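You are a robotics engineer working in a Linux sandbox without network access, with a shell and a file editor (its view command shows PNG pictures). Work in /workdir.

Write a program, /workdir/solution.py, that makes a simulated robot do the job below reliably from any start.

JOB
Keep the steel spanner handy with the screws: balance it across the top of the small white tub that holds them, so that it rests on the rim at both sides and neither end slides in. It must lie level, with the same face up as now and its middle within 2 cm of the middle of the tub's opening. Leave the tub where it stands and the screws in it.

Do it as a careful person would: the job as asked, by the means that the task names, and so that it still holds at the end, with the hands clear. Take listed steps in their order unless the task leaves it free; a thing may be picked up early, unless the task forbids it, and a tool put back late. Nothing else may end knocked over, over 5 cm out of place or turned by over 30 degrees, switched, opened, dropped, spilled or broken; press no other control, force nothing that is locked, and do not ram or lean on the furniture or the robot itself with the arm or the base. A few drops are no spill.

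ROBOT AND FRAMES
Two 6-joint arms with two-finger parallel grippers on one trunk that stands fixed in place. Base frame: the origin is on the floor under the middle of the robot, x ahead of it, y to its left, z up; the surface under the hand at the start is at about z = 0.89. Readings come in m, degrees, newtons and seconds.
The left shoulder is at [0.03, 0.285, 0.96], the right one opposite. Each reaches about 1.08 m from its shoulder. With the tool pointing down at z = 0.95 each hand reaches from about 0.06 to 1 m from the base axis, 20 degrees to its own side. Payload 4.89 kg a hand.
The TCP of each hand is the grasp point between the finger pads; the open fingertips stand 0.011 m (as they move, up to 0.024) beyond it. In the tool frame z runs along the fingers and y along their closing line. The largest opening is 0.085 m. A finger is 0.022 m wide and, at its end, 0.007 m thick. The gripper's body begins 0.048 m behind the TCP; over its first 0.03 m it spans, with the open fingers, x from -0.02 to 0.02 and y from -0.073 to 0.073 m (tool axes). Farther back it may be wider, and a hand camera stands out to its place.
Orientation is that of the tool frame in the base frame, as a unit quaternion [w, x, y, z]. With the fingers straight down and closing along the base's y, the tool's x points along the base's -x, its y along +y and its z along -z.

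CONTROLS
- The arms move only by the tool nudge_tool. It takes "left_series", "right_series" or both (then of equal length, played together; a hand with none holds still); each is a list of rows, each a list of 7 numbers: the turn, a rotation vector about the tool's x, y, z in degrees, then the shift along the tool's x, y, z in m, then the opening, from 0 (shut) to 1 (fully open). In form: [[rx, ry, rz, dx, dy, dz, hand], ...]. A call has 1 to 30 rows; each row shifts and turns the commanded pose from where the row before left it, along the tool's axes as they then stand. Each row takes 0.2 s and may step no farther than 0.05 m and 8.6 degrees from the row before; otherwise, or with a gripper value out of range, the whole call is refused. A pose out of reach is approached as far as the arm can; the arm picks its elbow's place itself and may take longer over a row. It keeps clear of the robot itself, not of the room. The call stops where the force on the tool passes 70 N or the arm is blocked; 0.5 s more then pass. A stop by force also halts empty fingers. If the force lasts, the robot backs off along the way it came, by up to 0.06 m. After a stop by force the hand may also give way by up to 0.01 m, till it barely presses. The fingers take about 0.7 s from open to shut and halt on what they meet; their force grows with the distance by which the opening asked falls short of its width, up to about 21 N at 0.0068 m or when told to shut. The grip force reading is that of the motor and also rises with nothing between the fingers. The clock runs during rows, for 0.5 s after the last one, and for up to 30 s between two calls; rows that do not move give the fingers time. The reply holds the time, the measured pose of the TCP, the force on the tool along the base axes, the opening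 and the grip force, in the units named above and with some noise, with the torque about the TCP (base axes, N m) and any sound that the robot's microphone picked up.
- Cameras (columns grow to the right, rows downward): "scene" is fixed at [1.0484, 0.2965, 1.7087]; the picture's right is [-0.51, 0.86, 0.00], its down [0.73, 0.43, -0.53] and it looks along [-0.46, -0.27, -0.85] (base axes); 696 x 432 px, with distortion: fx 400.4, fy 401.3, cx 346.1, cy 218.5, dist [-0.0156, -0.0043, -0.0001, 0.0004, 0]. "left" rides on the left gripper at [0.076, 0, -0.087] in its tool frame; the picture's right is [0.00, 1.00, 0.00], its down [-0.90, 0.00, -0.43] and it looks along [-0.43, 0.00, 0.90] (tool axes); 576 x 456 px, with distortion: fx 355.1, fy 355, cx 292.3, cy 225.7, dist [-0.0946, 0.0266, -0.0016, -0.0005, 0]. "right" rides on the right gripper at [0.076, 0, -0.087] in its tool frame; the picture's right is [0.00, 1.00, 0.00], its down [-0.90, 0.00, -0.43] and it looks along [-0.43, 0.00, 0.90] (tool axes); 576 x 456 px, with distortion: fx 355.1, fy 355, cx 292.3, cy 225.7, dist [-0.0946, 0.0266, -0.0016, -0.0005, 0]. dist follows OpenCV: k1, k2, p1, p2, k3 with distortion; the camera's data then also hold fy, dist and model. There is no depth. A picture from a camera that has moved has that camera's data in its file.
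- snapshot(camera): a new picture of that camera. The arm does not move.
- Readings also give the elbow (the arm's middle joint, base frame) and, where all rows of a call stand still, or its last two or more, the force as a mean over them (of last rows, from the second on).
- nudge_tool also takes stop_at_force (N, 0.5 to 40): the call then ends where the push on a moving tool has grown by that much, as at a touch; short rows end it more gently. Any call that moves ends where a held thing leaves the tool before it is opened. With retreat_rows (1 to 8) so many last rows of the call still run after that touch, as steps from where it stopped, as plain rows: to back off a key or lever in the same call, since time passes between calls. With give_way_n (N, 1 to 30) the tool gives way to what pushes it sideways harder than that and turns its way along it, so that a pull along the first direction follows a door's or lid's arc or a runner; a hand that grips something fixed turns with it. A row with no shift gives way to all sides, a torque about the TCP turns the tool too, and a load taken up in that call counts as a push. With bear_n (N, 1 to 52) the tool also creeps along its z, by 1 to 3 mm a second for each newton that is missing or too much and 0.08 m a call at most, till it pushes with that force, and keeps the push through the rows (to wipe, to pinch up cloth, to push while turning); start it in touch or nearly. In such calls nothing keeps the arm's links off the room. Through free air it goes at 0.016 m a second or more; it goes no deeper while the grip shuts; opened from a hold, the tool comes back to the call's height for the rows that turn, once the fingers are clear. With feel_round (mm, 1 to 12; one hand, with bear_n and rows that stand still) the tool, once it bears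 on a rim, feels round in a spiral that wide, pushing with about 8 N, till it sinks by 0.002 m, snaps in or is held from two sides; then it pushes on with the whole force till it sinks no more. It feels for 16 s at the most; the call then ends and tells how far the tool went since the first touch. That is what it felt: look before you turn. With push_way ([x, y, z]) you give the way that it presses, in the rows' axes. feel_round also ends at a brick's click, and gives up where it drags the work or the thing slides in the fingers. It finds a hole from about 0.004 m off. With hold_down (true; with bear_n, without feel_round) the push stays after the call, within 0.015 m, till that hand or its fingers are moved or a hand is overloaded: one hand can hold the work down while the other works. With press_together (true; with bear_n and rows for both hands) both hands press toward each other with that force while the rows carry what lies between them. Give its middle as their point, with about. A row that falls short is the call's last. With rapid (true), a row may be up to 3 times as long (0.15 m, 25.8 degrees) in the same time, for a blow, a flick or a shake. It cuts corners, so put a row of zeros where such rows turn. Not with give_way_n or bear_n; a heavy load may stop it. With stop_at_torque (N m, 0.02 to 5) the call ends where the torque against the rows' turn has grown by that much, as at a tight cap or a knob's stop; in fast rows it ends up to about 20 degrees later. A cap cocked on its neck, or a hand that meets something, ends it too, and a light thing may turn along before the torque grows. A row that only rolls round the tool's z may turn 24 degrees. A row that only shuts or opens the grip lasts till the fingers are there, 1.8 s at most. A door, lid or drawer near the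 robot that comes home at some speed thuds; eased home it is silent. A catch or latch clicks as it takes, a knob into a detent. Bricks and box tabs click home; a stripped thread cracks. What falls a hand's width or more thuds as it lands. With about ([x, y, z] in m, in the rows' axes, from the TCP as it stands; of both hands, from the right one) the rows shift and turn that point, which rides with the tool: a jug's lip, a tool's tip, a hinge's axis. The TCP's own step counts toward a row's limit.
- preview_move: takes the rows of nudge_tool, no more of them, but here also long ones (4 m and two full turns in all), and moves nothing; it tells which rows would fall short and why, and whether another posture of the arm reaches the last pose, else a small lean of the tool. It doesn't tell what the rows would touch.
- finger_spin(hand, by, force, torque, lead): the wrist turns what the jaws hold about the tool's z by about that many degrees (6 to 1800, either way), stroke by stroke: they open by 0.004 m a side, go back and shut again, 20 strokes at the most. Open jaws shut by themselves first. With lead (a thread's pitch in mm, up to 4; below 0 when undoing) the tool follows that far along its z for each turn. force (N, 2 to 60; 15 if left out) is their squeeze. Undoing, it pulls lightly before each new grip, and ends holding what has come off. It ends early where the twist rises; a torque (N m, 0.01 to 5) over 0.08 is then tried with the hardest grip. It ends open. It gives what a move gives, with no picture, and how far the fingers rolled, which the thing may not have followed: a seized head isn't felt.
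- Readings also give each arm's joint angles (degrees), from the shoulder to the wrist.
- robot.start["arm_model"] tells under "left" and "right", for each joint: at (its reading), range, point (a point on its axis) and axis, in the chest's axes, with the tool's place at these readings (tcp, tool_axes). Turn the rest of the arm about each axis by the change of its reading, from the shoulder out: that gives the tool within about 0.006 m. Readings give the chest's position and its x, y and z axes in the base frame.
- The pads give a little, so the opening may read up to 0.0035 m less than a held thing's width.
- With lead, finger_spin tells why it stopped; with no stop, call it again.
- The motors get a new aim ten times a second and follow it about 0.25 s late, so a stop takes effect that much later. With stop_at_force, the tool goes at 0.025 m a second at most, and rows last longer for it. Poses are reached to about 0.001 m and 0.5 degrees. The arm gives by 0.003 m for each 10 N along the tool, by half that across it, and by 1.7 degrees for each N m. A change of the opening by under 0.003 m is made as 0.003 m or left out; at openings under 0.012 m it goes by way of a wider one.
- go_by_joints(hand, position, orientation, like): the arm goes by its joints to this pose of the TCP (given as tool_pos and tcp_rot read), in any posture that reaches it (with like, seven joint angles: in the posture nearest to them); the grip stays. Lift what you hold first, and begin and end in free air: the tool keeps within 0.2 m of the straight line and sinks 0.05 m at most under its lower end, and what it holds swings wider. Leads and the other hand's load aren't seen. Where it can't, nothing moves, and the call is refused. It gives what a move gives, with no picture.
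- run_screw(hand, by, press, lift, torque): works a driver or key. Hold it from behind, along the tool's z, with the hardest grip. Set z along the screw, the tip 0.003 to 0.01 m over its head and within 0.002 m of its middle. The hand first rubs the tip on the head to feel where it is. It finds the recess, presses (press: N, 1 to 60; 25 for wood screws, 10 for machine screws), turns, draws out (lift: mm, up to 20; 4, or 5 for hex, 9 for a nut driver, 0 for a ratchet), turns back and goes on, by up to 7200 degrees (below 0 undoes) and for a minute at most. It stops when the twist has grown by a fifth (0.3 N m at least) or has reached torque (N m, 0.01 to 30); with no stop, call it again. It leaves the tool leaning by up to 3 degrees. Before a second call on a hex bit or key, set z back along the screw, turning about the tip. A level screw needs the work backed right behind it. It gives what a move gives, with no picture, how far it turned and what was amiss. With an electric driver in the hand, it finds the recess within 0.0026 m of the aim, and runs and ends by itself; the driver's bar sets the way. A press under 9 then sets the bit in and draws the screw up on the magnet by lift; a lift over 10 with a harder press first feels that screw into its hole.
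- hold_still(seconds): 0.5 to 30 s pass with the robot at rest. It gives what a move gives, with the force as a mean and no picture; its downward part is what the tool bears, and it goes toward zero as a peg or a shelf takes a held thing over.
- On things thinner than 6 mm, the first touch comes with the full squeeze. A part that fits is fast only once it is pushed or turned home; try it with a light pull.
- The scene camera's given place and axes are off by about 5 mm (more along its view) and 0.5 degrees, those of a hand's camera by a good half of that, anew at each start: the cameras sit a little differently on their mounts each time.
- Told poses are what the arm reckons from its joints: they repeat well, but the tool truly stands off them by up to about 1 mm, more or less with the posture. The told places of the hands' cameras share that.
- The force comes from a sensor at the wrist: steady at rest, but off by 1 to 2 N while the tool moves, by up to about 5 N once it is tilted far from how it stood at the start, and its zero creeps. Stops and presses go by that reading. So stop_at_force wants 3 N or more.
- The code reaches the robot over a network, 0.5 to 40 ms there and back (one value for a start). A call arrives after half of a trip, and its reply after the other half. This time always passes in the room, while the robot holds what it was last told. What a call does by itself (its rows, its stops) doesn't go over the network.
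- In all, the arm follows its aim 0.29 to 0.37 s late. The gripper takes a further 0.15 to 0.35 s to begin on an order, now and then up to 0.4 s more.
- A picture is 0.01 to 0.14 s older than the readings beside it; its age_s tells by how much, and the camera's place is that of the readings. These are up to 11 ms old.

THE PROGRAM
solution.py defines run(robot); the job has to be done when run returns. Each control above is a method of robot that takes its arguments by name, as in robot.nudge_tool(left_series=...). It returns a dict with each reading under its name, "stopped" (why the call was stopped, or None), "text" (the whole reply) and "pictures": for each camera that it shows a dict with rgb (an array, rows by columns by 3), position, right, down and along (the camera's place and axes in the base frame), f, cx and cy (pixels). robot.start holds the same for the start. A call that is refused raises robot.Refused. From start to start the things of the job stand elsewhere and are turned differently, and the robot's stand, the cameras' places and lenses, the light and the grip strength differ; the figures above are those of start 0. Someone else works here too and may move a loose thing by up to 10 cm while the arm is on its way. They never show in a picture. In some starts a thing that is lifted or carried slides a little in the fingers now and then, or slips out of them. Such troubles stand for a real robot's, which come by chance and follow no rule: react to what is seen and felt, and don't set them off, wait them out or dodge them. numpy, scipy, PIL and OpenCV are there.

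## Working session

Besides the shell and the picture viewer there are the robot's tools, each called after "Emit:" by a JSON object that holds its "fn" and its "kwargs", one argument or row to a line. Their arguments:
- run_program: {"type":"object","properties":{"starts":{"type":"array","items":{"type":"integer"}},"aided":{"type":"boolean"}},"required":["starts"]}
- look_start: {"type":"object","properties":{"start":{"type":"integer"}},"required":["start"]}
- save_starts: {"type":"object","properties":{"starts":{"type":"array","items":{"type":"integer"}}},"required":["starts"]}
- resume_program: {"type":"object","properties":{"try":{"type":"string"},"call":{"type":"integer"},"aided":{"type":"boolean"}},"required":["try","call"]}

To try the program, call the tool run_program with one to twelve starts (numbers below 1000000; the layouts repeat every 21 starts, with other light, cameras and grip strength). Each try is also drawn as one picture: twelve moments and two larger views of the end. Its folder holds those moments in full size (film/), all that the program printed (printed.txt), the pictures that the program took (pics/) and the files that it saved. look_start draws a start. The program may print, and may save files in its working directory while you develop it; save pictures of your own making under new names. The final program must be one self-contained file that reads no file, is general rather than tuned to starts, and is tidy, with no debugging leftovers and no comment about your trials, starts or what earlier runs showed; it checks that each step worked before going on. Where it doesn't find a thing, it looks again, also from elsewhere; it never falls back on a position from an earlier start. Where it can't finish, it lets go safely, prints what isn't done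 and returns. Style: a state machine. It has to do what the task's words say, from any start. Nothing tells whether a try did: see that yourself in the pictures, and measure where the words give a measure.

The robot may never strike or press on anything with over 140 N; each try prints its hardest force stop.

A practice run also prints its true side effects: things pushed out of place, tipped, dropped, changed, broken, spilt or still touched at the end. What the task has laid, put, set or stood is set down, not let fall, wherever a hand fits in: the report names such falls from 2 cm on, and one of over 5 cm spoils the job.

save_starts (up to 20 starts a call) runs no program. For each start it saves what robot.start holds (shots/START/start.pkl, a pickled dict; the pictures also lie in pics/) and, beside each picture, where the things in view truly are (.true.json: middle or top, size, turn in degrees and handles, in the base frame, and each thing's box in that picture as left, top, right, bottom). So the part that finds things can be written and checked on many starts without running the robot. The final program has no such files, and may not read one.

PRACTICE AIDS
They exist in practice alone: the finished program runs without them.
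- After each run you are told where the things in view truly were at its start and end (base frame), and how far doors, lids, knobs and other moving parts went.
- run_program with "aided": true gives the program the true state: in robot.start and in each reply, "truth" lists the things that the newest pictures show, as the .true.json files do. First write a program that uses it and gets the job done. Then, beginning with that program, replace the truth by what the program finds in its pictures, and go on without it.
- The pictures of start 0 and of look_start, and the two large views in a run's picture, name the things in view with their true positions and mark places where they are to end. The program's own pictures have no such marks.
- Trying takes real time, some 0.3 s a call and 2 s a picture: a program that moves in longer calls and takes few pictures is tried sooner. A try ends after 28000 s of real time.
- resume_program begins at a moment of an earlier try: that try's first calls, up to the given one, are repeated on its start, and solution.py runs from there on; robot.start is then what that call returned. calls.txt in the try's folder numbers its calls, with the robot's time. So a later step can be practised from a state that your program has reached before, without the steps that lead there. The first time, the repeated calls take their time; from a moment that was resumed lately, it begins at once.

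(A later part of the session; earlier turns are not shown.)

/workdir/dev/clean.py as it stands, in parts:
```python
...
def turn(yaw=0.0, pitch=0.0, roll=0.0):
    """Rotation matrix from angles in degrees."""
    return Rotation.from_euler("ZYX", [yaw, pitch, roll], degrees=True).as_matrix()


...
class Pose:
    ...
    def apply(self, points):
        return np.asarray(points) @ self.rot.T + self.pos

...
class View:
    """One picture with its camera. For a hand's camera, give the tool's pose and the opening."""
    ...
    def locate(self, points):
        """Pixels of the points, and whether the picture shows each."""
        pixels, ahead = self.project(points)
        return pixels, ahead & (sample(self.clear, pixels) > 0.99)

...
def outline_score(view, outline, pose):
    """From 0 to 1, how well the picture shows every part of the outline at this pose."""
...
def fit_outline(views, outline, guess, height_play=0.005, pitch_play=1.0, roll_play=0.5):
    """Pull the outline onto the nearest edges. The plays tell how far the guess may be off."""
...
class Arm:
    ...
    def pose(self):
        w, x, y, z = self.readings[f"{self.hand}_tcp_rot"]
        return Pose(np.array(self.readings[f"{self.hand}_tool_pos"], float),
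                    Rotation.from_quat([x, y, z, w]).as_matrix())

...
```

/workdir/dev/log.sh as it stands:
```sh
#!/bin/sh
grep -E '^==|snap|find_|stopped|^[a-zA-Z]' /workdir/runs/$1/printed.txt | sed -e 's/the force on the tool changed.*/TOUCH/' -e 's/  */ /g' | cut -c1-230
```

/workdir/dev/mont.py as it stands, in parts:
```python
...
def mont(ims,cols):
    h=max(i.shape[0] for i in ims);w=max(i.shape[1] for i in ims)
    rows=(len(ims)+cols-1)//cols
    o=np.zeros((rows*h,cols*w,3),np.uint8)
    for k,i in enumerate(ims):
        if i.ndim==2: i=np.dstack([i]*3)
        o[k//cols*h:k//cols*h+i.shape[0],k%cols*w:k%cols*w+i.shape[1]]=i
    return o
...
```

```bash
cd /workdir; mkdir -p dev/data; for d in runs/005_*; do n=$(basename $d); mkdir -p dev/data/$n; cp $d/snap*.pkl $d/printed.txt dev/data/$n/; done; ls dev/data/*; ls runs/005_start7 runs/005_start7/*/; nproc; dev/log.sh 005_start7 | head -80
```

```text
dev/data/005_start12:
printed.txt
snap001.pkl
snap005.pkl
snap010.pkl
snap016.pkl
snap024.pkl
snap027.pkl
snap032.pkl
snap038.pkl
snap042.pkl
snap045.pkl
snap048.pkl
snap051.pkl
snap059.pkl

dev/data/005_start14:
printed.txt
snap001.pkl
snap005.pkl
snap010.pkl
snap014.pkl
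snap017.pkl
snap022.pkl
snap028.pkl
snap032.pkl
snap035.pkl
snap043.pkl

dev/data/005_start19:
printed.txt
snap001.pkl
snap005.pkl
snap010.pkl
snap016.pkl
snap026.pkl
snap031.pkl
snap036.pkl
snap042.pkl
snap046.pkl
snap049.pkl
snap057.pkl

dev/data/005_start27:
printed.txt
snap001.pkl
snap005.pkl
snap010.pkl
snap016.pkl
snap024.pkl
snap027.pkl
snap032.pkl
snap038.pkl
snap047.pkl
snap050.pkl
snap055.pkl
snap061.pkl
snap065.pkl
snap073.pkl

dev/data/005_start30:
printed.txt
snap001.pkl
snap005.pkl
snap010.pkl
snap014.pkl
snap019.pkl
snap024.pkl
snap030.pkl
snap034.pkl
snap042.pkl

dev/data/005_start4:
printed.txt
snap001.pkl
snap005.pkl
snap010.pkl
snap016.pkl
snap020.pkl
snap028.pkl

dev/data/005_start7:
printed.txt
snap001.pkl
snap005.pkl
snap010.pkl
snap014.pkl
snap017.pkl
snap022.pkl
snap028.pkl
snap032.pkl
snap033.pkl
snap036.pkl
snap037.pkl
snap040.pkl
snap041.pkl
snap044.pkl
snap045.pkl
snap048.pkl
snap049.pkl
snap052.pkl
snap053.pkl
snap056.pkl
snap057.pkl
snap060.pkl
snap061.pkl
snap064.pkl
snap065.pkl
snap068.pkl
snap069.pkl
snap072.pkl
snap073.pkl
snap076.pkl
snap077.pkl
snap080.pkl
snap081.pkl
snap084.pkl
snap085.pkl
snap088.pkl
snap089.pkl
snap092.pkl
snap093.pkl
snap096.pkl
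snap097.pkl
snap100.pkl
snap101.pkl
snap104.pkl
snap105.pkl
snap108.pkl
snap109.pkl
snap112.pkl
snap113.pkl
snap116.pkl
snap117.pkl
snap120.pkl
snap121.pkl
snap124.pkl
snap125.pkl

dev/data/005_start8:
printed.txt
snap001.pkl
snap005.pkl
snap010.pkl
snap016.pkl
snap020.pkl
snap028.pkl
runs/005_start7:
calls.txt
film
film.png
pics
printed.txt
snap001.pkl
snap005.pkl
snap010.pkl
snap014.pkl
snap017.pkl
snap022.pkl
snap028.pkl
snap032.pkl
snap033.pkl
snap036.pkl
snap037.pkl
snap040.pkl
snap041.pkl
snap044.pkl
snap045.pkl
snap048.pkl
snap049.pkl
snap052.pkl
snap053.pkl
snap056.pkl
snap057.pkl
snap060.pkl
snap061.pkl
snap064.pkl
snap065.pkl
snap068.pkl
snap069.pkl
snap072.pkl
snap073.pkl
snap076.pkl
snap077.pkl
snap080.pkl
snap081.pkl
snap084.pkl
snap085.pkl
snap088.pkl
snap089.pkl
snap092.pkl
snap093.pkl
snap096.pkl
snap097.pkl
snap100.pkl
snap101.pkl
snap104.pkl
snap105.pkl
snap108.pkl
snap109.pkl
snap112.pkl
snap113.pkl
snap116.pkl
snap117.pkl
snap120.pkl
snap121.pkl
snap124.pkl
snap125.pkl
solution.py

runs/005_start7/film/:
00_0s.png
01_15s.png
02_31s.png
03_46s.png
04_53s.png
05_59s.png
06_68s.png
07_75s.png
08_82s.png
09_88s.png
10_95s.png
11_108s.png

runs/005_start7/pics/:
000_left.json
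000_left.png
000_right.json
000_right.png
000_scene.json
000_scene.png
001_scene.json
001_scene.png
006_right.json
006_right.png
012_right.json
012_right.png
017_right.json
017_right.png
020_right.json
020_right.png
026_right.json
026_right.png
034_right.json
034_right.png
039_right.json
039_right.png
040_scene.json
040_scene.png
043_right.json
043_right.png
044_scene.json
044_scene.png
047_right.json
047_right.png
048_scene.json
048_scene.png
051_right.json
051_right.png
052_scene.json
052_scene.png
055_right.json
055_right.png
056_scene.json
056_scene.png
059_right.json
059_right.png
060_scene.json
060_scene.png
063_right.json
063_right.png
064_scene.json
064_scene.png
067_right.json
067_right.png
068_scene.json
068_scene.png
071_right.json
071_right.png
072_scene.json
072_scene.png
075_right.json
075_right.png
076_scene.json
076_scene.png
079_right.json
079_right.png
080_scene.json
080_scene.png
083_right.json
083_right.png
084_scene.json
084_scene.png
087_right.json
087_right.png
088_scene.json
088_scene.png
091_right.json
091_right.png
092_scene.json
092_scene.png
095_right.json
095_right.png
096_scene.json
096_scene.png
099_right.json
099_right.png
100_scene.json
100_scene.png
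103_right.json
103_right.png
104_scene.json
104_scene.png
107_right.json
107_right.png
108_scene.json
108_scene.png
111_right.json
111_right.png
112_scene.json
112_scene.png
115_right.json
115_right.png
116_scene.json
116_scene.png
119_right.json
119_right.png
120_scene.json
120_scene.png
123_right.json
123_right.png
124_scene.json
124_scene.png
127_right.json
127_right.png
128_scene.json
128_scene.png
131_right.json
131_right.png
132_scene.json
132_scene.png
2
== survey left 
 #1 snap scene [([0.706, -0.243, 0.894], 90.0, 1), ([0.794, 0.082, 0.912], 100.0, 0)]
 find_tub [0.7920 0.0768 0.9364] y99.7 p0.0 r0.0 s=0.90 face 1
 find_spanner [0.7022 -0.2563 0.8941] y90.6 p0.5 r-0.0 s=0.82 face 1
== plan left 
== approach right Grip(facing=0, lean=4, shift=0) 
 #5 snap right [([0.706, -0.243, 0.894], 90.0, 1), ([0.794, 0.082, 0.912], 100.0, 0)]
 find_tub None
 find_spanner [0.7047 -0.2424 0.8952] y89.2 p0.2 r0.0 s=0.84 face 1
== descend right 
 #10 snap right [([0.781, -0.255, 0.894], 92.0, 1), ([0.794, 0.082, 0.912], 100.0, 0)]
 find_spanner_at None
== inspect right 
 #14 snap right [([0.781, -0.255, 0.894], 92.0, 1), ([0.794, 0.082, 0.912], 100.0, 0)]
 find_tub None
 find_spanner [0.7800 -0.2535 0.8963] y91.4 p-0.1 r-0.1 s=0.79 face 1
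== judge right 
== plan right 
== approach right Grip(facing=0, lean=4, shift=0) 
 #17 snap right [([0.781, -0.255, 0.894], 92.0, 1), ([0.794, 0.082, 0.912], 100.0, 0)]
 find_tub None
 find_spanner [0.7801 -0.2549 0.8951] y90.8 p-0.1 r0.0 s=0.75 face 1
== descend right 
 #22 snap right [([0.781, -0.255, 0.894], 92.0, 1), ([0.794, 0.082, 0.912], 100.0, 0)]
 find_spanner_at [0.7806 -0.2538 0.8954] y90.9 p1.1 r-0.0 s=0.83 face 1
== grasp right 
 #24 r 21 t 35.2 [0.7815, -0.2528, 0.9138] F [0.0, -0.4, 0.8] w 0.0312 0.4 elb 72.1 j7 93.1 stopped in row 16 (right hand): TOUCH
 #28 snap right [([0.78, -0.255, 0.894], 92.0, 1), ([0.794, 0.082, 0.912], 100.0, 0)]
 find_spanner_at [0.7793 -0.2545 0.8948] y90.9 p1.2 r0.1 s=0.77 face 1
== lift right hold [-0.0013 -0.0008 0.0205] y-0.2 p3.1 r0.0 
== carry right hold [-0.0013 -0.0008 0.0205] y-0.2 p3.1 r0.0 
== align right hold [-0.0013 -0.0008 0.0205] y-0.2 p3.1 r0.0 
 #32 snap right [([0.788, 0.076, 0.946], -170.0, 1), ([0.794, 0.082, 0.912], 100.0, 0)]
 find_tub None
 #33 snap scene [([0.788, 0.076, 0.946], -170.0, 1), ([0.794, 0.082, 0.912], 100.0, 0)]
 find_tub [0.7923 0.0772 0.9370] y99.5 p0.0 r0.0 s=0.63 face 1
== carry right hold [-0.0013 -0.0008 0.0205] y-0.2 p3.1 r0.0 
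== align right hold [-0.0013 -0.0008 0.0205] y-0.2 p3.1 r0.0 
 #36 snap right [([0.789, 0.077, 0.947], -170.0, 1), ([0.794, 0.082, 0.912], 100.0, 0)]
 find_tub None
 #37 snap scene [([0.789, 0.077, 0.947], -170.0, 1), ([0.794, 0.082, 0.912], 100.0, 0)]
 find_tub [0.7922 0.0771 0.9368] y99.6 p0.0 r0.0 s=0.62 face 1
== carry right hold [-0.0013 -0.0008 0.0205] y-0.2 p3.1 r0.0 
== align right hold [-0.0013 -0.0008 0.0205] y-0.2 p3.1 r0.0 
 #40 snap right [([0.789, 0.077, 0.947], -170.0, 1), ([0.794, 0.082, 0.912], 100.0, 0)]
 find_tub None
 #41 snap scene [([0.789, 0.077, 0.947], -170.0, 1), ([0.794, 0.082, 0.912], 100.0, 0)]
 find_tub [0.7923 0.0771 0.9369] y99.5 p0.0 r0.0 s=0.63 face 1
== carry right hold [-0.0013 -0.0008 0.0205] y-0.2 p3.1 r0.0 
== align right hold [-0.0013 -0.0008 0.0205] y-0.2 p3.1 r0.0 
 #44 snap right [([0.789, 0.077, 0.947], -170.0, 1), ([0.794, 0.082, 0.912], 100.0, 0)]
 find_tub None
 #45 snap scene [([0.789, 0.077, 0.947], -170.0, 1), ([0.794, 0.082, 0.912], 100.0, 0)]
 find_tub [0.7922 0.0771 0.9367] y99.6 p0.0 r0.0 s=0.63 face 1
== carry right hold [-0.0013 -0.0008 0.0205] y-0.2 p3.1 r0.0 
== align right hold [-0.0013 -0.0008 0.0205] y-0.2 p3.1 r0.0 
 #48 snap right [([0.789, 0.077, 0.947], -170.0, 1), ([0.794, 0.082, 0.912], 100.0, 0)]
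 find_tub None
 #49 snap scene [([0.789, 0.077, 0.947], -170.0, 1), ([0.794, 0.082, 0.912], 100.0, 0)]
 find_tub [0.7922 0.0771 0.9368] y99.5 p0.0 r0.0 s=0.63 face 1
== carry right hold [-0.0013 -0.0008 0.0205] y-0.2 p3.1 r0.0 
== align right hold [-0.0013 -0.0008 0.0205] y-0.2 p3.1 r0.0 
 #52 snap right [([0.789, 0.077, 0.947], -170.0, 1), ([0.794, 0.082, 0.912], 100.0, 0)]
 find_tub None
 #53 snap scene [([0.789, 0.077, 0.947], -170.0, 1), ([0.794, 0.082, 0.912], 100.0, 0)]
 find_tub [0.7922 0.0770 0.9367] y99.5 p0.0 r0.0 s=0.63 face 1
== carry right hold [-0.0013 -0.0008 0.0205] y-0.2 p3.1 r0.0 
== align right hold [-0.0013 -0.0008 0.0205] y-0.2 p3.1 r0.0 
 #56 snap right [([0.789, 0.077, 0.947], -170.0, 1), ([0.794, 0.082, 0.912], 100.0, 0)]
 find_tub None
 #57 snap scene [([0.789, 0.077, 0.947], -170.0, 1), ([0.794, 0.082, 0.912], 100.0, 0)]
 find_tub [0.7923 0.0772 0.9369] y99.5 p0.0 r0.0 s=0.62 face 1
== carry right hold [-0.0013 -0.0008 0.0205] y-0.2 p3.1 r0.0 
== align right hold [-0.0013 -0.0008 0.0205] y-0.2 p3.1 r0.0 
 #60 snap right [([0.789, 0.077, 0.947], -170.0, 1), ([0.794, 0.082, 0.912], 100.0, 0)]
 find_tub None
 #61 snap scene [([0.789, 0.077, 0.947], -170.0, 1), ([0.794, 0.082, 0.912], 100.0, 0)]
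 find_tub [0.7922 0.0771 0.9367] y99.6 p0.0 r0.0 s=0.62 face 1
== carry right hold [-0.0013 -0.0008 0.0205] y-0.2 p3.1 r0.0 
== align right hold [-0.0013 -0.0008 0.0205] y-0.2 p3.1 r0.0 
```

```bash
cd /workdir; for s in 12 14 27 30; do echo "######## $s"; dev/log.sh 005_start$s; done
```

```text
######## 12
== survey left 
 #1 snap scene [([0.869, -0.151, 0.894], 90.0, 1), ([0.889, 0.068, 0.912], -65.0, 0)]
 find_tub [0.8813 0.0614 0.9360] y114.9 p0.0 r0.0 s=0.79 face 1
 find_spanner [0.8594 -0.1629 0.8940] y89.6 p0.3 r-0.0 s=0.76 face 1
== plan left 
== approach right Grip(facing=0, lean=16, shift=0) 
 #5 snap right [([0.869, -0.151, 0.894], 90.0, 1), ([0.889, 0.068, 0.912], -65.0, 0)]
 find_tub None
 find_spanner [0.8681 -0.1516 0.8946] y89.1 p0.2 r0.0 s=0.88 face 1
== descend right 
 #10 snap right [([0.869, -0.151, 0.894], 90.0, 1), ([0.889, 0.068, 0.912], -65.0, 0)]
 find_spanner_at [0.8681 -0.1520 0.8944] y89.0 p0.5 r0.0 s=0.88 face 1
== grasp right 
 #12 r 21 t 20.2 [0.8684, -0.1451, 0.9156] F [-0.8, -1.5, 0.8] w 0.0321 0.1 elb 27.9 j7 105.6 stopped in row 16 (right hand): TOUCH
 #16 snap right [([0.867, -0.151, 0.894], 90.0, 1), ([0.889, 0.068, 0.912], -65.0, 0)]
 find_spanner_at [0.8662 -0.1535 0.8920] y88.9 p1.8 r0.0 s=0.83 face 1
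== lift right hold [-0.0005 -0.0016 0.0263] y0.2 p14.1 r-0.0 
 #17 r 6 t 25.4 [0.8677, -0.1451, 0.9647] F [-1.2, -1.5, 0.0] w 0.0 33.5 elb 19.4 j7 105.5 stopped in row 5 (right hand): the held thing left the tool; the commanded pose is now the measured one
lift: stopped in row 5 (right hand): the held thing left the tool; the commanded pose is now the measured one
== regroup right hold [-0.0005 -0.0016 0.0263] y0.2 p14.1 r-0.0 
== release right hold [-0.0005 -0.0016 0.0263] y0.2 p14.1 r-0.0 
== inspect right 
 #24 snap right [([0.867, -0.151, 0.894], 90.0, 1), ([0.889, 0.068, 0.912], -65.0, 0)]
 find_tub None
 find_spanner [0.8660 -0.1510 0.8937] y89.4 p0.1 r-0.0 s=0.90 face 1
== judge right 
== plan right 
== approach right Grip(facing=0, lean=16, shift=0) 
 #27 snap right [([0.867, -0.151, 0.894], 90.0, 1), ([0.889, 0.068, 0.912], -65.0, 0)]
 find_tub None
 find_spanner [0.8661 -0.1521 0.8937] y89.3 p0.0 r-0.0 s=0.85 face 1
== descend right 
 #32 snap right [([0.867, -0.151, 0.894], 90.0, 1), ([0.889, 0.068, 0.912], -65.0, 0)]
 find_spanner_at [0.8664 -0.1526 0.8925] y89.0 p1.4 r-0.0 s=0.85 face 1
== grasp right 
 #34 r 21 t 47.2 [0.8663, -0.145, 0.9159] F [-0.6, -2.3, 0.3] w 0.0312 0.0 elb 28.9 j7 105.7 stopped in row 15 (right hand): TOUCH
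 #38 snap right [([0.866, -0.151, 0.894], 90.0, 1), ([0.889, 0.068, 0.912], -65.0, 0)]
 find_spanner_at [0.8653 -0.1538 0.8916] y88.9 p2.2 r0.2 s=0.82 face 1
== lift right hold [-0.0001 -0.0015 0.0263] y0.1 p14.0 r0.0 
== carry right hold [-0.0001 -0.0015 0.0263] y0.1 p14.0 r0.0 
== align right hold [-0.0001 -0.0015 0.0263] y0.1 p14.0 r0.0 
 #42 snap right [([0.877, 0.059, 0.95], -154.0, 3), ([0.889, 0.068, 0.912], -65.0, 0)]
 find_tub [0.8910 0.0668 0.9362] y114.9 p-0.0 r-0.1 s=0.51 face 1
 find_spanner_at [0.8783 0.0588 0.9514] y-155.0 p-1.5 r-2.7 s=0.83 face 1
== carry right hold [0.0025 -0.0018 0.0232] y0.1 p15.5 r0.0 
== align right hold [0.0025 -0.0018 0.0232] y0.1 p15.5 r0.0 
 #45 snap right [([0.89, 0.067, 0.948], -162.0, 9), ([0.889, 0.068, 0.912], -65.0, 0)]
 find_tub [0.8908 0.0667 0.9361] y114.9 p-0.0 r-0.2 s=0.64 face 1
 find_spanner_at [0.8911 0.0667 0.9492] y-163.0 p-0.5 r-9.0 s=0.85 face 1
== carry right hold [0.0023 -0.0016 0.0236] y-0.0 p15.9 r0.1 
== align right hold [0.0023 -0.0016 0.0236] y-0.0 p15.9 r0.1 
 #48 snap right [([0.89, 0.067, 0.948], -155.0, 12), ([0.889, 0.068, 0.912], -65.0, 0)]
 find_tub [0.8911 0.0666 0.9361] y114.8 p-0.0 r-0.1 s=0.59 face 1
 find_spanner_at [0.8912 0.0660 0.9495] y-155.5 p0.1 r-12.0 s=0.85 face 1
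== carry right hold [0.0024 -0.0018 0.0234] y-0.0 p15.7 r0.1 
== align right hold [0.0024 -0.0018 0.0234] y-0.0 p15.7 r0.1 
 #51 snap right [([0.89, 0.067, 0.948], -163.0, 8), ([0.889, 0.068, 0.912], -65.0, 0)]
 find_tub [0.8909 0.0667 0.9361] y114.8 p-0.0 r-0.1 s=0.62 face 1
 find_spanner_at [0.8919 0.0666 0.9496] y-163.4 p-0.2 r-8.8 s=0.85 face 1
== lower right hold [0.0022 -0.0017 0.0234] y0.1 p15.8 r0.1 lay [0.8874 0.0637 0.9612] y-165.6 p15.6 r8.9
 #53 r 15 t 68.5 [0.8873, 0.0631, 0.962] F [1.1, -0.8, 1.6] w 0.0136 43.3 elb 18.1 j7 6.0 stopped in row 9 (right hand): TOUCH
== release right hold [0.0022 -0.0017 0.0234] y0.1 p15.8 r0.1 
== inspect right 
 #59 snap right [([0.889, 0.067, 0.937], -163.0, 1), ([0.889, 0.068, 0.912], -65.0, 0)]
 find_tub [0.8905 0.0667 0.9366] y114.9 p-0.0 r-0.1 s=0.73 face 1
 find_spanner [0.8916 0.0668 0.9372] y-163.3 p0.4 r-0.1 s=0.76 face 1
== judge right 
== leave right 
Done: the spanner lies across the tub, 1 mm from its middle.
######## 14
== survey left 
 #1 snap scene [([0.635, -0.028, 0.894], 90.0, 1), ([0.814, 0.008, 0.912], -21.0, 0)]
 find_tub [0.8115 -0.0024 0.9371] y158.6 p-0.1 r-0.0 s=0.65 face 1
 find_spanner [0.6267 -0.0317 0.8936] y88.6 p0.0 r-0.0 s=0.69 face -1
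== plan left 
== approach left Grip(facing=0, lean=0, shift=0) 
 #5 snap left [([0.635, -0.028, 0.894], 90.0, 1), ([0.814, 0.008, 0.912], -21.0, 0)]
 find_tub None
 find_spanner [0.6369 -0.0257 0.8920] y89.3 p-0.1 r-0.0 s=0.84 face 1
== descend left 
 #10 snap left [([0.617, -0.103, 0.894], 90.0, 1), ([0.814, 0.008, 0.912], -21.0, 0)]
 find_spanner_at None
== inspect left 
 #14 snap left [([0.617, -0.103, 0.894], 90.0, 1), ([0.814, 0.008, 0.912], -21.0, 0)]
 find_tub None
 find_spanner [0.6190 -0.1008 0.8917] y89.4 p0.1 r-0.0 s=0.85 face 1
== judge left 
== plan left 
== approach left Grip(facing=0, lean=0, shift=0) 
 #17 snap left [([0.617, -0.103, 0.894], 90.0, 1), ([0.814, 0.008, 0.912], -21.0, 0)]
 find_tub None
 find_spanner [0.6189 -0.1003 0.8922] y89.4 p0.0 r-0.0 s=0.83 face 1
== descend left 
 #22 snap left [([0.617, -0.103, 0.894], 90.0, 1), ([0.814, 0.008, 0.912], -21.0, 0)]
 find_spanner_at [0.6190 -0.1004 0.8921] y89.3 p0.5 r-0.0 s=0.87 face 1
== grasp left 
 #24 l 21 t 41.2 [0.6196, -0.1003, 0.9141] F [0.1, -0.5, 1.1] w 0.0317 0.0 elb 67.0 j7 -57.5 stopped in row 14 (left hand): TOUCH
 #28 snap left [([0.619, -0.103, 0.894], 90.0, 1), ([0.814, 0.008, 0.912], -21.0, 0)]
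 find_spanner_at [0.6205 -0.1003 0.8924] y89.0 p0.5 r0.3 s=0.85 face 1
== lift left hold [0.0002 0.0012 0.0227] y0.1 p-0.3 r0.0 
== carry left hold [0.0002 0.0012 0.0227] y0.1 p-0.3 r0.0 
== align left hold [0.0002 0.0012 0.0227] y0.1 p-0.3 r0.0 
 #32 snap left [([0.809, -0.005, 0.952], 69.0, 0), ([0.814, 0.008, 0.912], -21.0, 0)]
 find_tub [0.8155 0.0097 0.9334] y159.4 p0.0 r-0.0 s=0.71 face 1
 find_spanner_at [0.8115 -0.0028 0.9513] y68.7 p-0.5 r0.0 s=0.81 face 1
== carry left hold [0.0003 0.0010 0.0223] y-0.2 p0.4 r0.1 
== align left hold [0.0003 0.0010 0.0223] y-0.2 p0.4 r0.1 
 #35 snap left [([0.813, 0.007, 0.948], 70.0, 1), ([0.814, 0.008, 0.912], -21.0, 0)]
 find_tub [0.8154 0.0096 0.9334] y159.4 p-0.0 r-0.0 s=0.53 face 1
 find_spanner_at [0.8155 0.0090 0.9468] y69.3 p0.4 r-0.2 s=0.81 face 1
== lower left hold [0.0002 0.0011 0.0225] y-0.2 p0.2 r0.1 lay [0.8144 0.0099 0.9578] y69.1 p0.2 r-0.1
 #37 l 15 t 56.7 [0.8145, 0.0095, 0.959] F [0.0, -0.6, 1.3] w 0.0135 34.9 elb 31.9 j7 -91.4 stopped in row 10 (left hand): TOUCH
== release left hold [0.0002 0.0011 0.0225] y-0.2 p0.2 r0.1 
== inspect left 
 #43 snap left [([0.813, 0.007, 0.937], 70.0, 1), ([0.814, 0.008, 0.912], -21.0, 0)]
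 find_tub [0.8156 0.0099 0.9337] y159.4 p-0.0 r-0.0 s=0.85 face 1
 find_spanner [0.8159 0.0088 0.9344] y69.2 p-0.2 r-0.0 s=0.79 face 1
== judge left 
== leave left 
Done: the spanner lies across the tub, 1 mm from its middle.
######## 27
== survey left 
 #1 snap scene [([0.695, -0.077, 0.894], 90.0, 1), ([0.882, 0.02, 0.912], 170.0, 0)]
 find_tub [0.8796 0.0273 0.9366] y169.7 p-0.0 r-0.0 s=0.64 face 1
 find_spanner [0.6911 -0.0658 0.8938] y90.0 p-0.0 r-0.0 s=0.75 face 1
== plan left 
== approach left Grip(facing=0, lean=0, shift=0) 
 #5 snap left [([0.695, -0.077, 0.894], 90.0, 1), ([0.882, 0.02, 0.912], 170.0, 0)]
 find_tub None
 find_spanner [0.6967 -0.0773 0.8954] y89.2 p0.1 r0.0 s=0.78 face 1
== descend left 
 #10 snap left [([0.695, -0.077, 0.894], 90.0, 1), ([0.882, 0.02, 0.912], 170.0, 0)]
 find_spanner_at [0.6969 -0.0770 0.8961] y89.2 p0.7 r-0.0 s=0.86 face 1
== grasp left 
 #12 l 21 t 20.6 [0.6965, -0.0768, 0.9136] F [-0.4, 0.2, 0.9] w 0.0312 0.1 elb 55.3 j7 -62.1 stopped in row 16 (left hand): TOUCH
 #16 snap left [([0.697, -0.077, 0.894], 90.0, 1), ([0.882, 0.02, 0.912], 170.0, 0)]
 find_spanner_at [0.6990 -0.0763 0.8972] y89.0 p0.3 r-0.3 s=0.84 face 1
== lift left hold [0.0010 0.0013 0.0172] y0.0 p-0.4 r0.0 
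 #17 l 5 t 26.1 [0.6968, -0.0773, 0.9685] F [-0.1, 0.8, 0.6] w 0.0 23.7 elb 50.3 j7 -62.5 stopped in row 5 (left hand): the held thing left the tool; the commanded pose is now the measured one
lift: stopped in row 5 (left hand): the held thing left the tool; the commanded pose is now the measured one
== regroup left hold [0.0010 0.0013 0.0172] y0.0 p-0.4 r0.0 
== release left hold [0.0010 0.0013 0.0172] y0.0 p-0.4 r0.0 
== inspect left 
 #24 snap left [([0.696, -0.076, 0.894], 90.0, 1), ([0.882, 0.02, 0.912], 170.0, 0)]
 find_tub None
 find_spanner [0.6974 -0.0772 0.8937] y89.4 p-0.0 r0.0 s=0.75 face 1
== judge left 
== plan left 
== approach left Grip(facing=0, lean=0, shift=0) 
 #27 snap left [([0.696, -0.076, 0.894], 90.0, 1), ([0.882, 0.02, 0.912], 170.0, 0)]
 find_tub None
 find_spanner [0.6977 -0.0767 0.8953] y89.3 p0.1 r-0.0 s=0.81 face 1
== descend left 
 #32 snap left [([0.696, -0.076, 0.894], 90.0, 1), ([0.882, 0.02, 0.912], 170.0, 0)]
 find_spanner_at [0.6979 -0.0765 0.8965] y89.3 p0.5 r-0.0 s=0.86 face 1
== grasp left 
 #34 l 21 t 48.9 [0.6978, -0.0764, 0.9135] F [-0.1, 0.3, 0.9] w 0.0312 0.0 elb 55.2 j7 -62.0 stopped in row 15 (left hand): TOUCH
 #38 snap left [([0.697, -0.076, 0.894], 90.0, 1), ([0.882, 0.02, 0.912], 170.0, 0)]
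 find_spanner_at [0.6994 -0.0764 0.8964] y89.1 p0.6 r0.1 s=0.83 face 1
== lift left hold [0.0003 0.0012 0.0182] y-0.0 p-0.1 r0.0 
== carry left hold [0.0003 0.0012 0.0182] y-0.0 p-0.1 r0.0 
 #40 l 11 t 56.4 [0.7806, -0.0288, 0.9683] F [-0.1, 0.4, 0.1] w 0.0 23.1 elb 39.7 j7 -72.3 stopped in row 6 (left hand): the held thing left the tool; the commanded pose is now the measured one
carry: stopped in row 6 (left hand): the held thing left the tool; the commanded pose is now the measured one
== regroup left hold [0.0003 0.0012 0.0182] y-0.0 p-0.1 r0.0 
== release left hold [0.0003 0.0012 0.0182] y-0.0 p-0.1 r0.0 
== inspect left 
 #47 snap left [([0.745, -0.05, 0.894], 88.0, 1), ([0.882, 0.02, 0.912], 170.0, 0)]
 find_tub [0.8822 0.0207 0.9380] y169.8 p-0.1 r0.0 s=0.79 face 1
 find_spanner [0.7458 -0.0516 0.8930] y86.9 p0.0 r-0.0 s=0.77 face 1
== judge left 
== plan left 
== approach left Grip(facing=0, lean=0, shift=0) 
 #50 snap left [([0.745, -0.05, 0.894], 88.0, 1), ([0.882, 0.02, 0.912], 170.0, 0)]
 find_tub None
 find_spanner [0.7471 -0.0502 0.8954] y87.0 p0.1 r-0.0 s=0.80 face 1
== descend left 
 #55 snap left [([0.745, -0.05, 0.894], 88.0, 1), ([0.882, 0.02, 0.912], 170.0, 0)]
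 find_spanner_at [0.7472 -0.0500 0.8960] y87.0 p0.7 r-0.0 s=0.84 face 1
== grasp left 
 #57 l 21 t 79.6 [0.7476, -0.0502, 0.9134] F [0.0, 0.3, 1.7] w 0.0312 0.1 elb 47.4 j7 -67.8 stopped in row 15 (left hand): TOUCH
 #61 snap left [([0.746, -0.05, 0.894], 88.0, 1), ([0.882, 0.02, 0.912], 170.0, 0)]
 find_spanner_at [0.7482 -0.0497 0.8965] y86.8 p0.4 r-0.2 s=0.83 face 1
== lift left hold [0.0008 0.0014 0.0181] y0.2 p-0.1 r0.0 
== carry left hold [0.0008 0.0014 0.0181] y0.2 p-0.1 r0.0 
== align left hold [0.0008 0.0014 0.0181] y0.2 p-0.1 r0.0 
 #65 snap left [([0.88, 0.022, 0.947], 81.0, 9), ([0.882, 0.02, 0.912], 170.0, 0)]
 find_tub [0.8820 0.0198 0.9380] y169.9 p-0.0 r-0.0 s=0.52 face 1
 find_spanner_at [0.8817 0.0224 0.9511] y80.3 p0.1 r-9.0 s=0.81 face 1
== lower left hold [0.0020 0.0010 0.0187] y-0.2 p0.1 r0.0 lay [0.8778 0.0186 0.9583] y79.7 p0.1 r9.0
 #67 l 15 t 92.4 [0.8781, 0.0195, 0.9603] F [1.0, 0.6, 0.5] w 0.0136 31.7 elb 25.2 j7 -82.6 stopped in row 9 (left hand): TOUCH
== release left hold [0.0020 0.0010 0.0187] y-0.2 p0.1 r0.0 
== inspect left 
 #73 snap left [([0.881, 0.021, 0.937], 80.0, 1), ([0.882, 0.02, 0.912], 170.0, 0)]
 find_tub [0.8818 0.0205 0.9379] y169.9 p-0.0 r-0.0 s=0.84 face 1
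 find_spanner [0.8828 0.0202 0.9397] y79.6 p-0.2 r0.0 s=0.71 face 1
== judge left 
== leave left 
Done: the spanner lies across the tub, 1 mm from its middle.
######## 30
== survey left 
 #1 snap scene [([0.773, -0.136, 0.894], 90.0, 1), ([0.842, 0.134, 0.912], 100.0, 0)]
 find_tub [0.8444 0.1331 0.9354] y100.1 p0.0 r-0.0 s=0.50 face 1
 find_spanner [0.7767 -0.1349 0.8932] y89.7 p0.1 r-0.0 s=0.81 face 1
== plan left 
== approach left Grip(facing=0, lean=12, shift=0) 
 #5 snap left [([0.773, -0.136, 0.894], 90.0, 1), ([0.842, 0.134, 0.912], 100.0, 0)]
 find_tub None
 find_spanner [0.7722 -0.1351 0.8915] y89.2 p-0.2 r0.0 s=0.82 face 1
== descend left 
 #10 snap left [([0.801, -0.201, 0.894], 90.0, 1), ([0.842, 0.134, 0.912], 100.0, 0)]
 find_spanner_at None
== inspect left 
 #14 snap left [([0.801, -0.201, 0.894], 90.0, 1), ([0.842, 0.134, 0.912], 100.0, 0)]
 find_tub None
 find_spanner [0.8005 -0.1993 0.8912] y89.5 p-0.0 r0.0 s=0.78 face 1
== judge left 
== plan left 
== approach right Grip(facing=0, lean=16, shift=0) 
 #19 snap right [([0.801, -0.201, 0.894], 90.0, 1), ([0.842, 0.134, 0.912], 100.0, 0)]
 find_tub None
 find_spanner [0.8042 -0.2052 0.8937] y89.2 p-0.2 r-0.0 s=0.70 face 1
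== descend right 
 #24 snap right [([0.801, -0.201, 0.894], 90.0, 1), ([0.842, 0.134, 0.912], 100.0, 0)]
 find_spanner_at [0.8039 -0.2001 0.8971] y89.3 p0.1 r-0.0 s=0.87 face 1
== grasp right 
 #26 r 21 t 43.9 [0.8046, -0.1934, 0.9158] F [-0.1, 0.6, 0.0] w 0.032 0.2 elb 57.5 j7 103.0 stopped in row 16 (right hand): TOUCH
 #30 snap right [([0.802, -0.201, 0.894], 90.0, 1), ([0.842, 0.134, 0.912], 100.0, 0)]
 find_spanner_at [0.8049 -0.2000 0.8975] y89.2 p-0.0 r0.0 s=0.85 face 1
== lift right hold [-0.0009 0.0015 0.0204] y0.1 p15.9 r-0.0 
== carry right hold [-0.0009 0.0015 0.0204] y0.1 p15.9 r-0.0 
== align right hold [-0.0009 0.0015 0.0204] y0.1 p15.9 r-0.0 
 #34 snap right [([0.844, 0.131, 0.945], -169.0, 3), ([0.842, 0.134, 0.912], 100.0, 0)]
 find_tub [0.8421 0.1357 0.9383] y100.0 p-0.0 r-0.1 s=0.52 face 1
 find_spanner_at [0.8441 0.1336 0.9483] y-170.0 p0.2 r-3.0 s=0.85 face 1
== lower right hold [-0.0012 0.0020 0.0209] y-0.1 p15.4 r0.1 lay [0.8362 0.1306 0.9598] y-171.7 p15.3 r5.9
 #36 r 15 t 58.5 [0.8353, 0.1303, 0.9608] F [-1.2, -1.4, 0.5] w 0.0135 38.3 elb 21.2 j7 18.1 stopped in row 10 (right hand): TOUCH
== release right hold [-0.0012 0.0020 0.0209] y-0.1 p15.4 r0.1 
== inspect right 
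 #42 snap right [([0.841, 0.133, 0.937], -169.0, 1), ([0.842, 0.134, 0.912], 100.0, 0)]
 find_tub [0.8422 0.1356 0.9383] y100.0 p-0.0 r-0.1 s=0.73 face 1
 find_spanner [0.8422 0.1362 0.9397] y-170.2 p0.3 r-0.0 s=0.79 face 1
== judge right 
== leave right 
Done: the spanner lies across the tub, 1 mm from its middle.
```

```bash
cd /workdir; cat dev/mont.py dev/geo.py; cat > dev/snaps.py <<'EOF'
import sys,glob,pickle,cv2,os,numpy as np
sys.path.insert(0,'/workdir/dev')
import clean as S
from mont import mont
def P(q): return None if q is None else S.Pose(*q)
def load(f):
    d=pickle.load(open(f,'rb'))
    d['pic']['rgb']=cv2.imdecode(np.frombuffer(d['pic']['rgb'],np.uint8),1)
    for k in('tool','tub','spanner','hold'): d[k]=P(d[k])
    d['name']=f.split('/')[-2][4:]+'#'+f[-7:-4]
    return d
def view(d): return S.View(d['pic'],d['tool'],d['width'])
def true_tub(d):
    t=d['truth'].get('screw tub')
    return None if t is None else S.Pose(np.array([*t['centre'][:2],0.935]),S.turn(t['yaw']))
def allsnaps(pat='*'): return sorted(glob.glob('/workdir/dev/data/%s/snap*.pkl'%pat))
def draw(im,v,outline,pose,sc=1,col=(0,0,255)):
    px,seen=v.locate(pose.apply(outline.points))
    for p,s in zip(px,seen): cv2.circle(im,tuple(((p+0.5)*sc).astype(int).tolist()),1,col if s else (255,0,0),-1)
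def bgr(d,sc=1):
    im=np.ascontiguousarray(d['pic']['rgb'][...,::-1])
    im=cv2.resize(im,None,fx=sc,fy=sc,interpolation=cv2.INTER_CUBIC)
    cv2.putText(im,d['name']+' '+d['state'],(5,18),0,0.6,(0,255,255),2);return im
EOF
cat > dev/t1.py <<'EOF'
from snaps import *
ims=[]
for f in ['005_start7/snap032','005_start12/snap042','005_start14/snap035','005_start27/snap065','005_start30/snap034','005_start4/snap020']:
    d=load('/workdir/dev/data/'+f+'.pkl');v=view(d)
    t=S.fit_outline([v],S.RIM,true_tub(d),pitch_play=.3,roll_play=.3)
    print(f,t.pos,S.outline_score(v,S.RIM,t))
    im=bgr(d);draw(im,v,S.RIM,t);ims.append(im)
cv2.imwrite('/workdir/dev/r.png',mont(ims,3))
EOF
cd dev; python t1.py
```

```text
import pickle,numpy as np,cv2,sys
def mont(ims,cols):
    h=max(i.shape[0] for i in ims);w=max(i.shape[1] for i in ims)
    rows=(len(ims)+cols-1)//cols
    o=np.zeros((rows*h,cols*w,3),np.uint8)
    for k,i in enumerate(ims):
        if i.ndim==2: i=np.dstack([i]*3)
        o[k//cols*h:k//cols*h+i.shape[0],k%cols*w:k%cols*w+i.shape[1]]=i
    return o
if __name__=='__main__':
    for cam in ['scene','right']:
      for b in range(0,20,9):
        ims=[]
        for i in range(b,min(b+9,20)):
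            s=pickle.load(open(f'shots/{i}/start.pkl','rb'))
            im=s['pictures'][cam]['rgb'][...,::-1].copy()
            cv2.putText(im,str(i),(5,25),0,0.8,(0,255,255),2)
            ims.append(im)
        cv2.imwrite(f'dev/m_{cam}{b}.png',mont(ims,3))
import pickle,json,numpy as np,cv2
def load(i):
    s=pickle.load(open(f'/workdir/shots/{i}/start.pkl','rb'))
    t={}
    for c in ['scene','left','right']:
        for th in json.load(open(f'/workdir/shots/{i}/pics/000_{c}.true.json'))['things']: t[th['name']]=th
    return s,t
def ray(p,uv):
    K=np.array([[p['f'],0,p['cx']],[0,p['fy'],p['cy']],[0,0,1]])
    n=cv2.undistortPoints(np.array([[uv]],float),K,np.array(p['dist'],float))[0,0]
    d=n[0]*np.array(p['right'])+n[1]*np.array(p['down'])+np.array(p['along'])
    return np.array(p['position']),d/np.linalg.norm(d)
def tri(rs):
    A=sum(np.eye(3)-np.outer(d,d) for o,d in rs);b=sum((np.eye(3)-np.outer(d,d))@o for o,d in rs)
    return np.linalg.solve(A,b)
def onz(p,uv,z):
    o,d=ray(p,uv);return o+d*(z-o[2])/d[2]
if __name__=='__main__':
    s,t=load(0);P=s['pictures']
    print('side table corner',tri([ray(P['right'],(172,30)),ray(P['scene'],(273,119))]))
    print('desk corner',onz(P['right'],(227,222),.89),onz(P['scene'],(244,165),.89),'far',onz(P['scene'],(63,355),.89))
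    from scipy.spatial.transform import Rotation as R
    for i in range(20):
        s,t=load(i)
        sp=np.array(t['spanner']['centre']);tb=np.array(t['screw tub']['centre'])
        d=lambda p,y:round(float(np.hypot(p[0]-.06,p[1]-y)),3)
        o=[]
        for h in ['left','right']:
            q=s[h+'_tcp_rot'];M=R.from_quat(q[1:]+q[:1]).as_matrix();p=s['pictures'][h]
            o+=[np.round(M.T@(p['position']-s[h+'_tool_pos']),3),np.round(M.T@p['along'],2)]
        print(i,'sp L/R',d(sp,.42),d(sp,-.42),'tub L/R',d(tb,.42),d(tb,-.42),t['screw tub']['yaw'],*o)
005_start7/snap032 [0.79328978 0.08111008 0.93753483] 0.4485887356968352
005_start12/snap042 [0.89097404 0.06680528 0.93616315] 0.5070707809580977
005_start14/snap035 [0.81539568 0.00962484 0.93337561] 0.5337825105245643
005_start27/snap065 [0.88197465 0.01979044 0.93798785] 0.5243825086057895
005_start30/snap034 [0.84209541 0.13567757 0.93826465] 0.5147495573284828
005_start4/snap020 [0.84801785 0.17904391 0.938827  ] 0.5222332584060863
```

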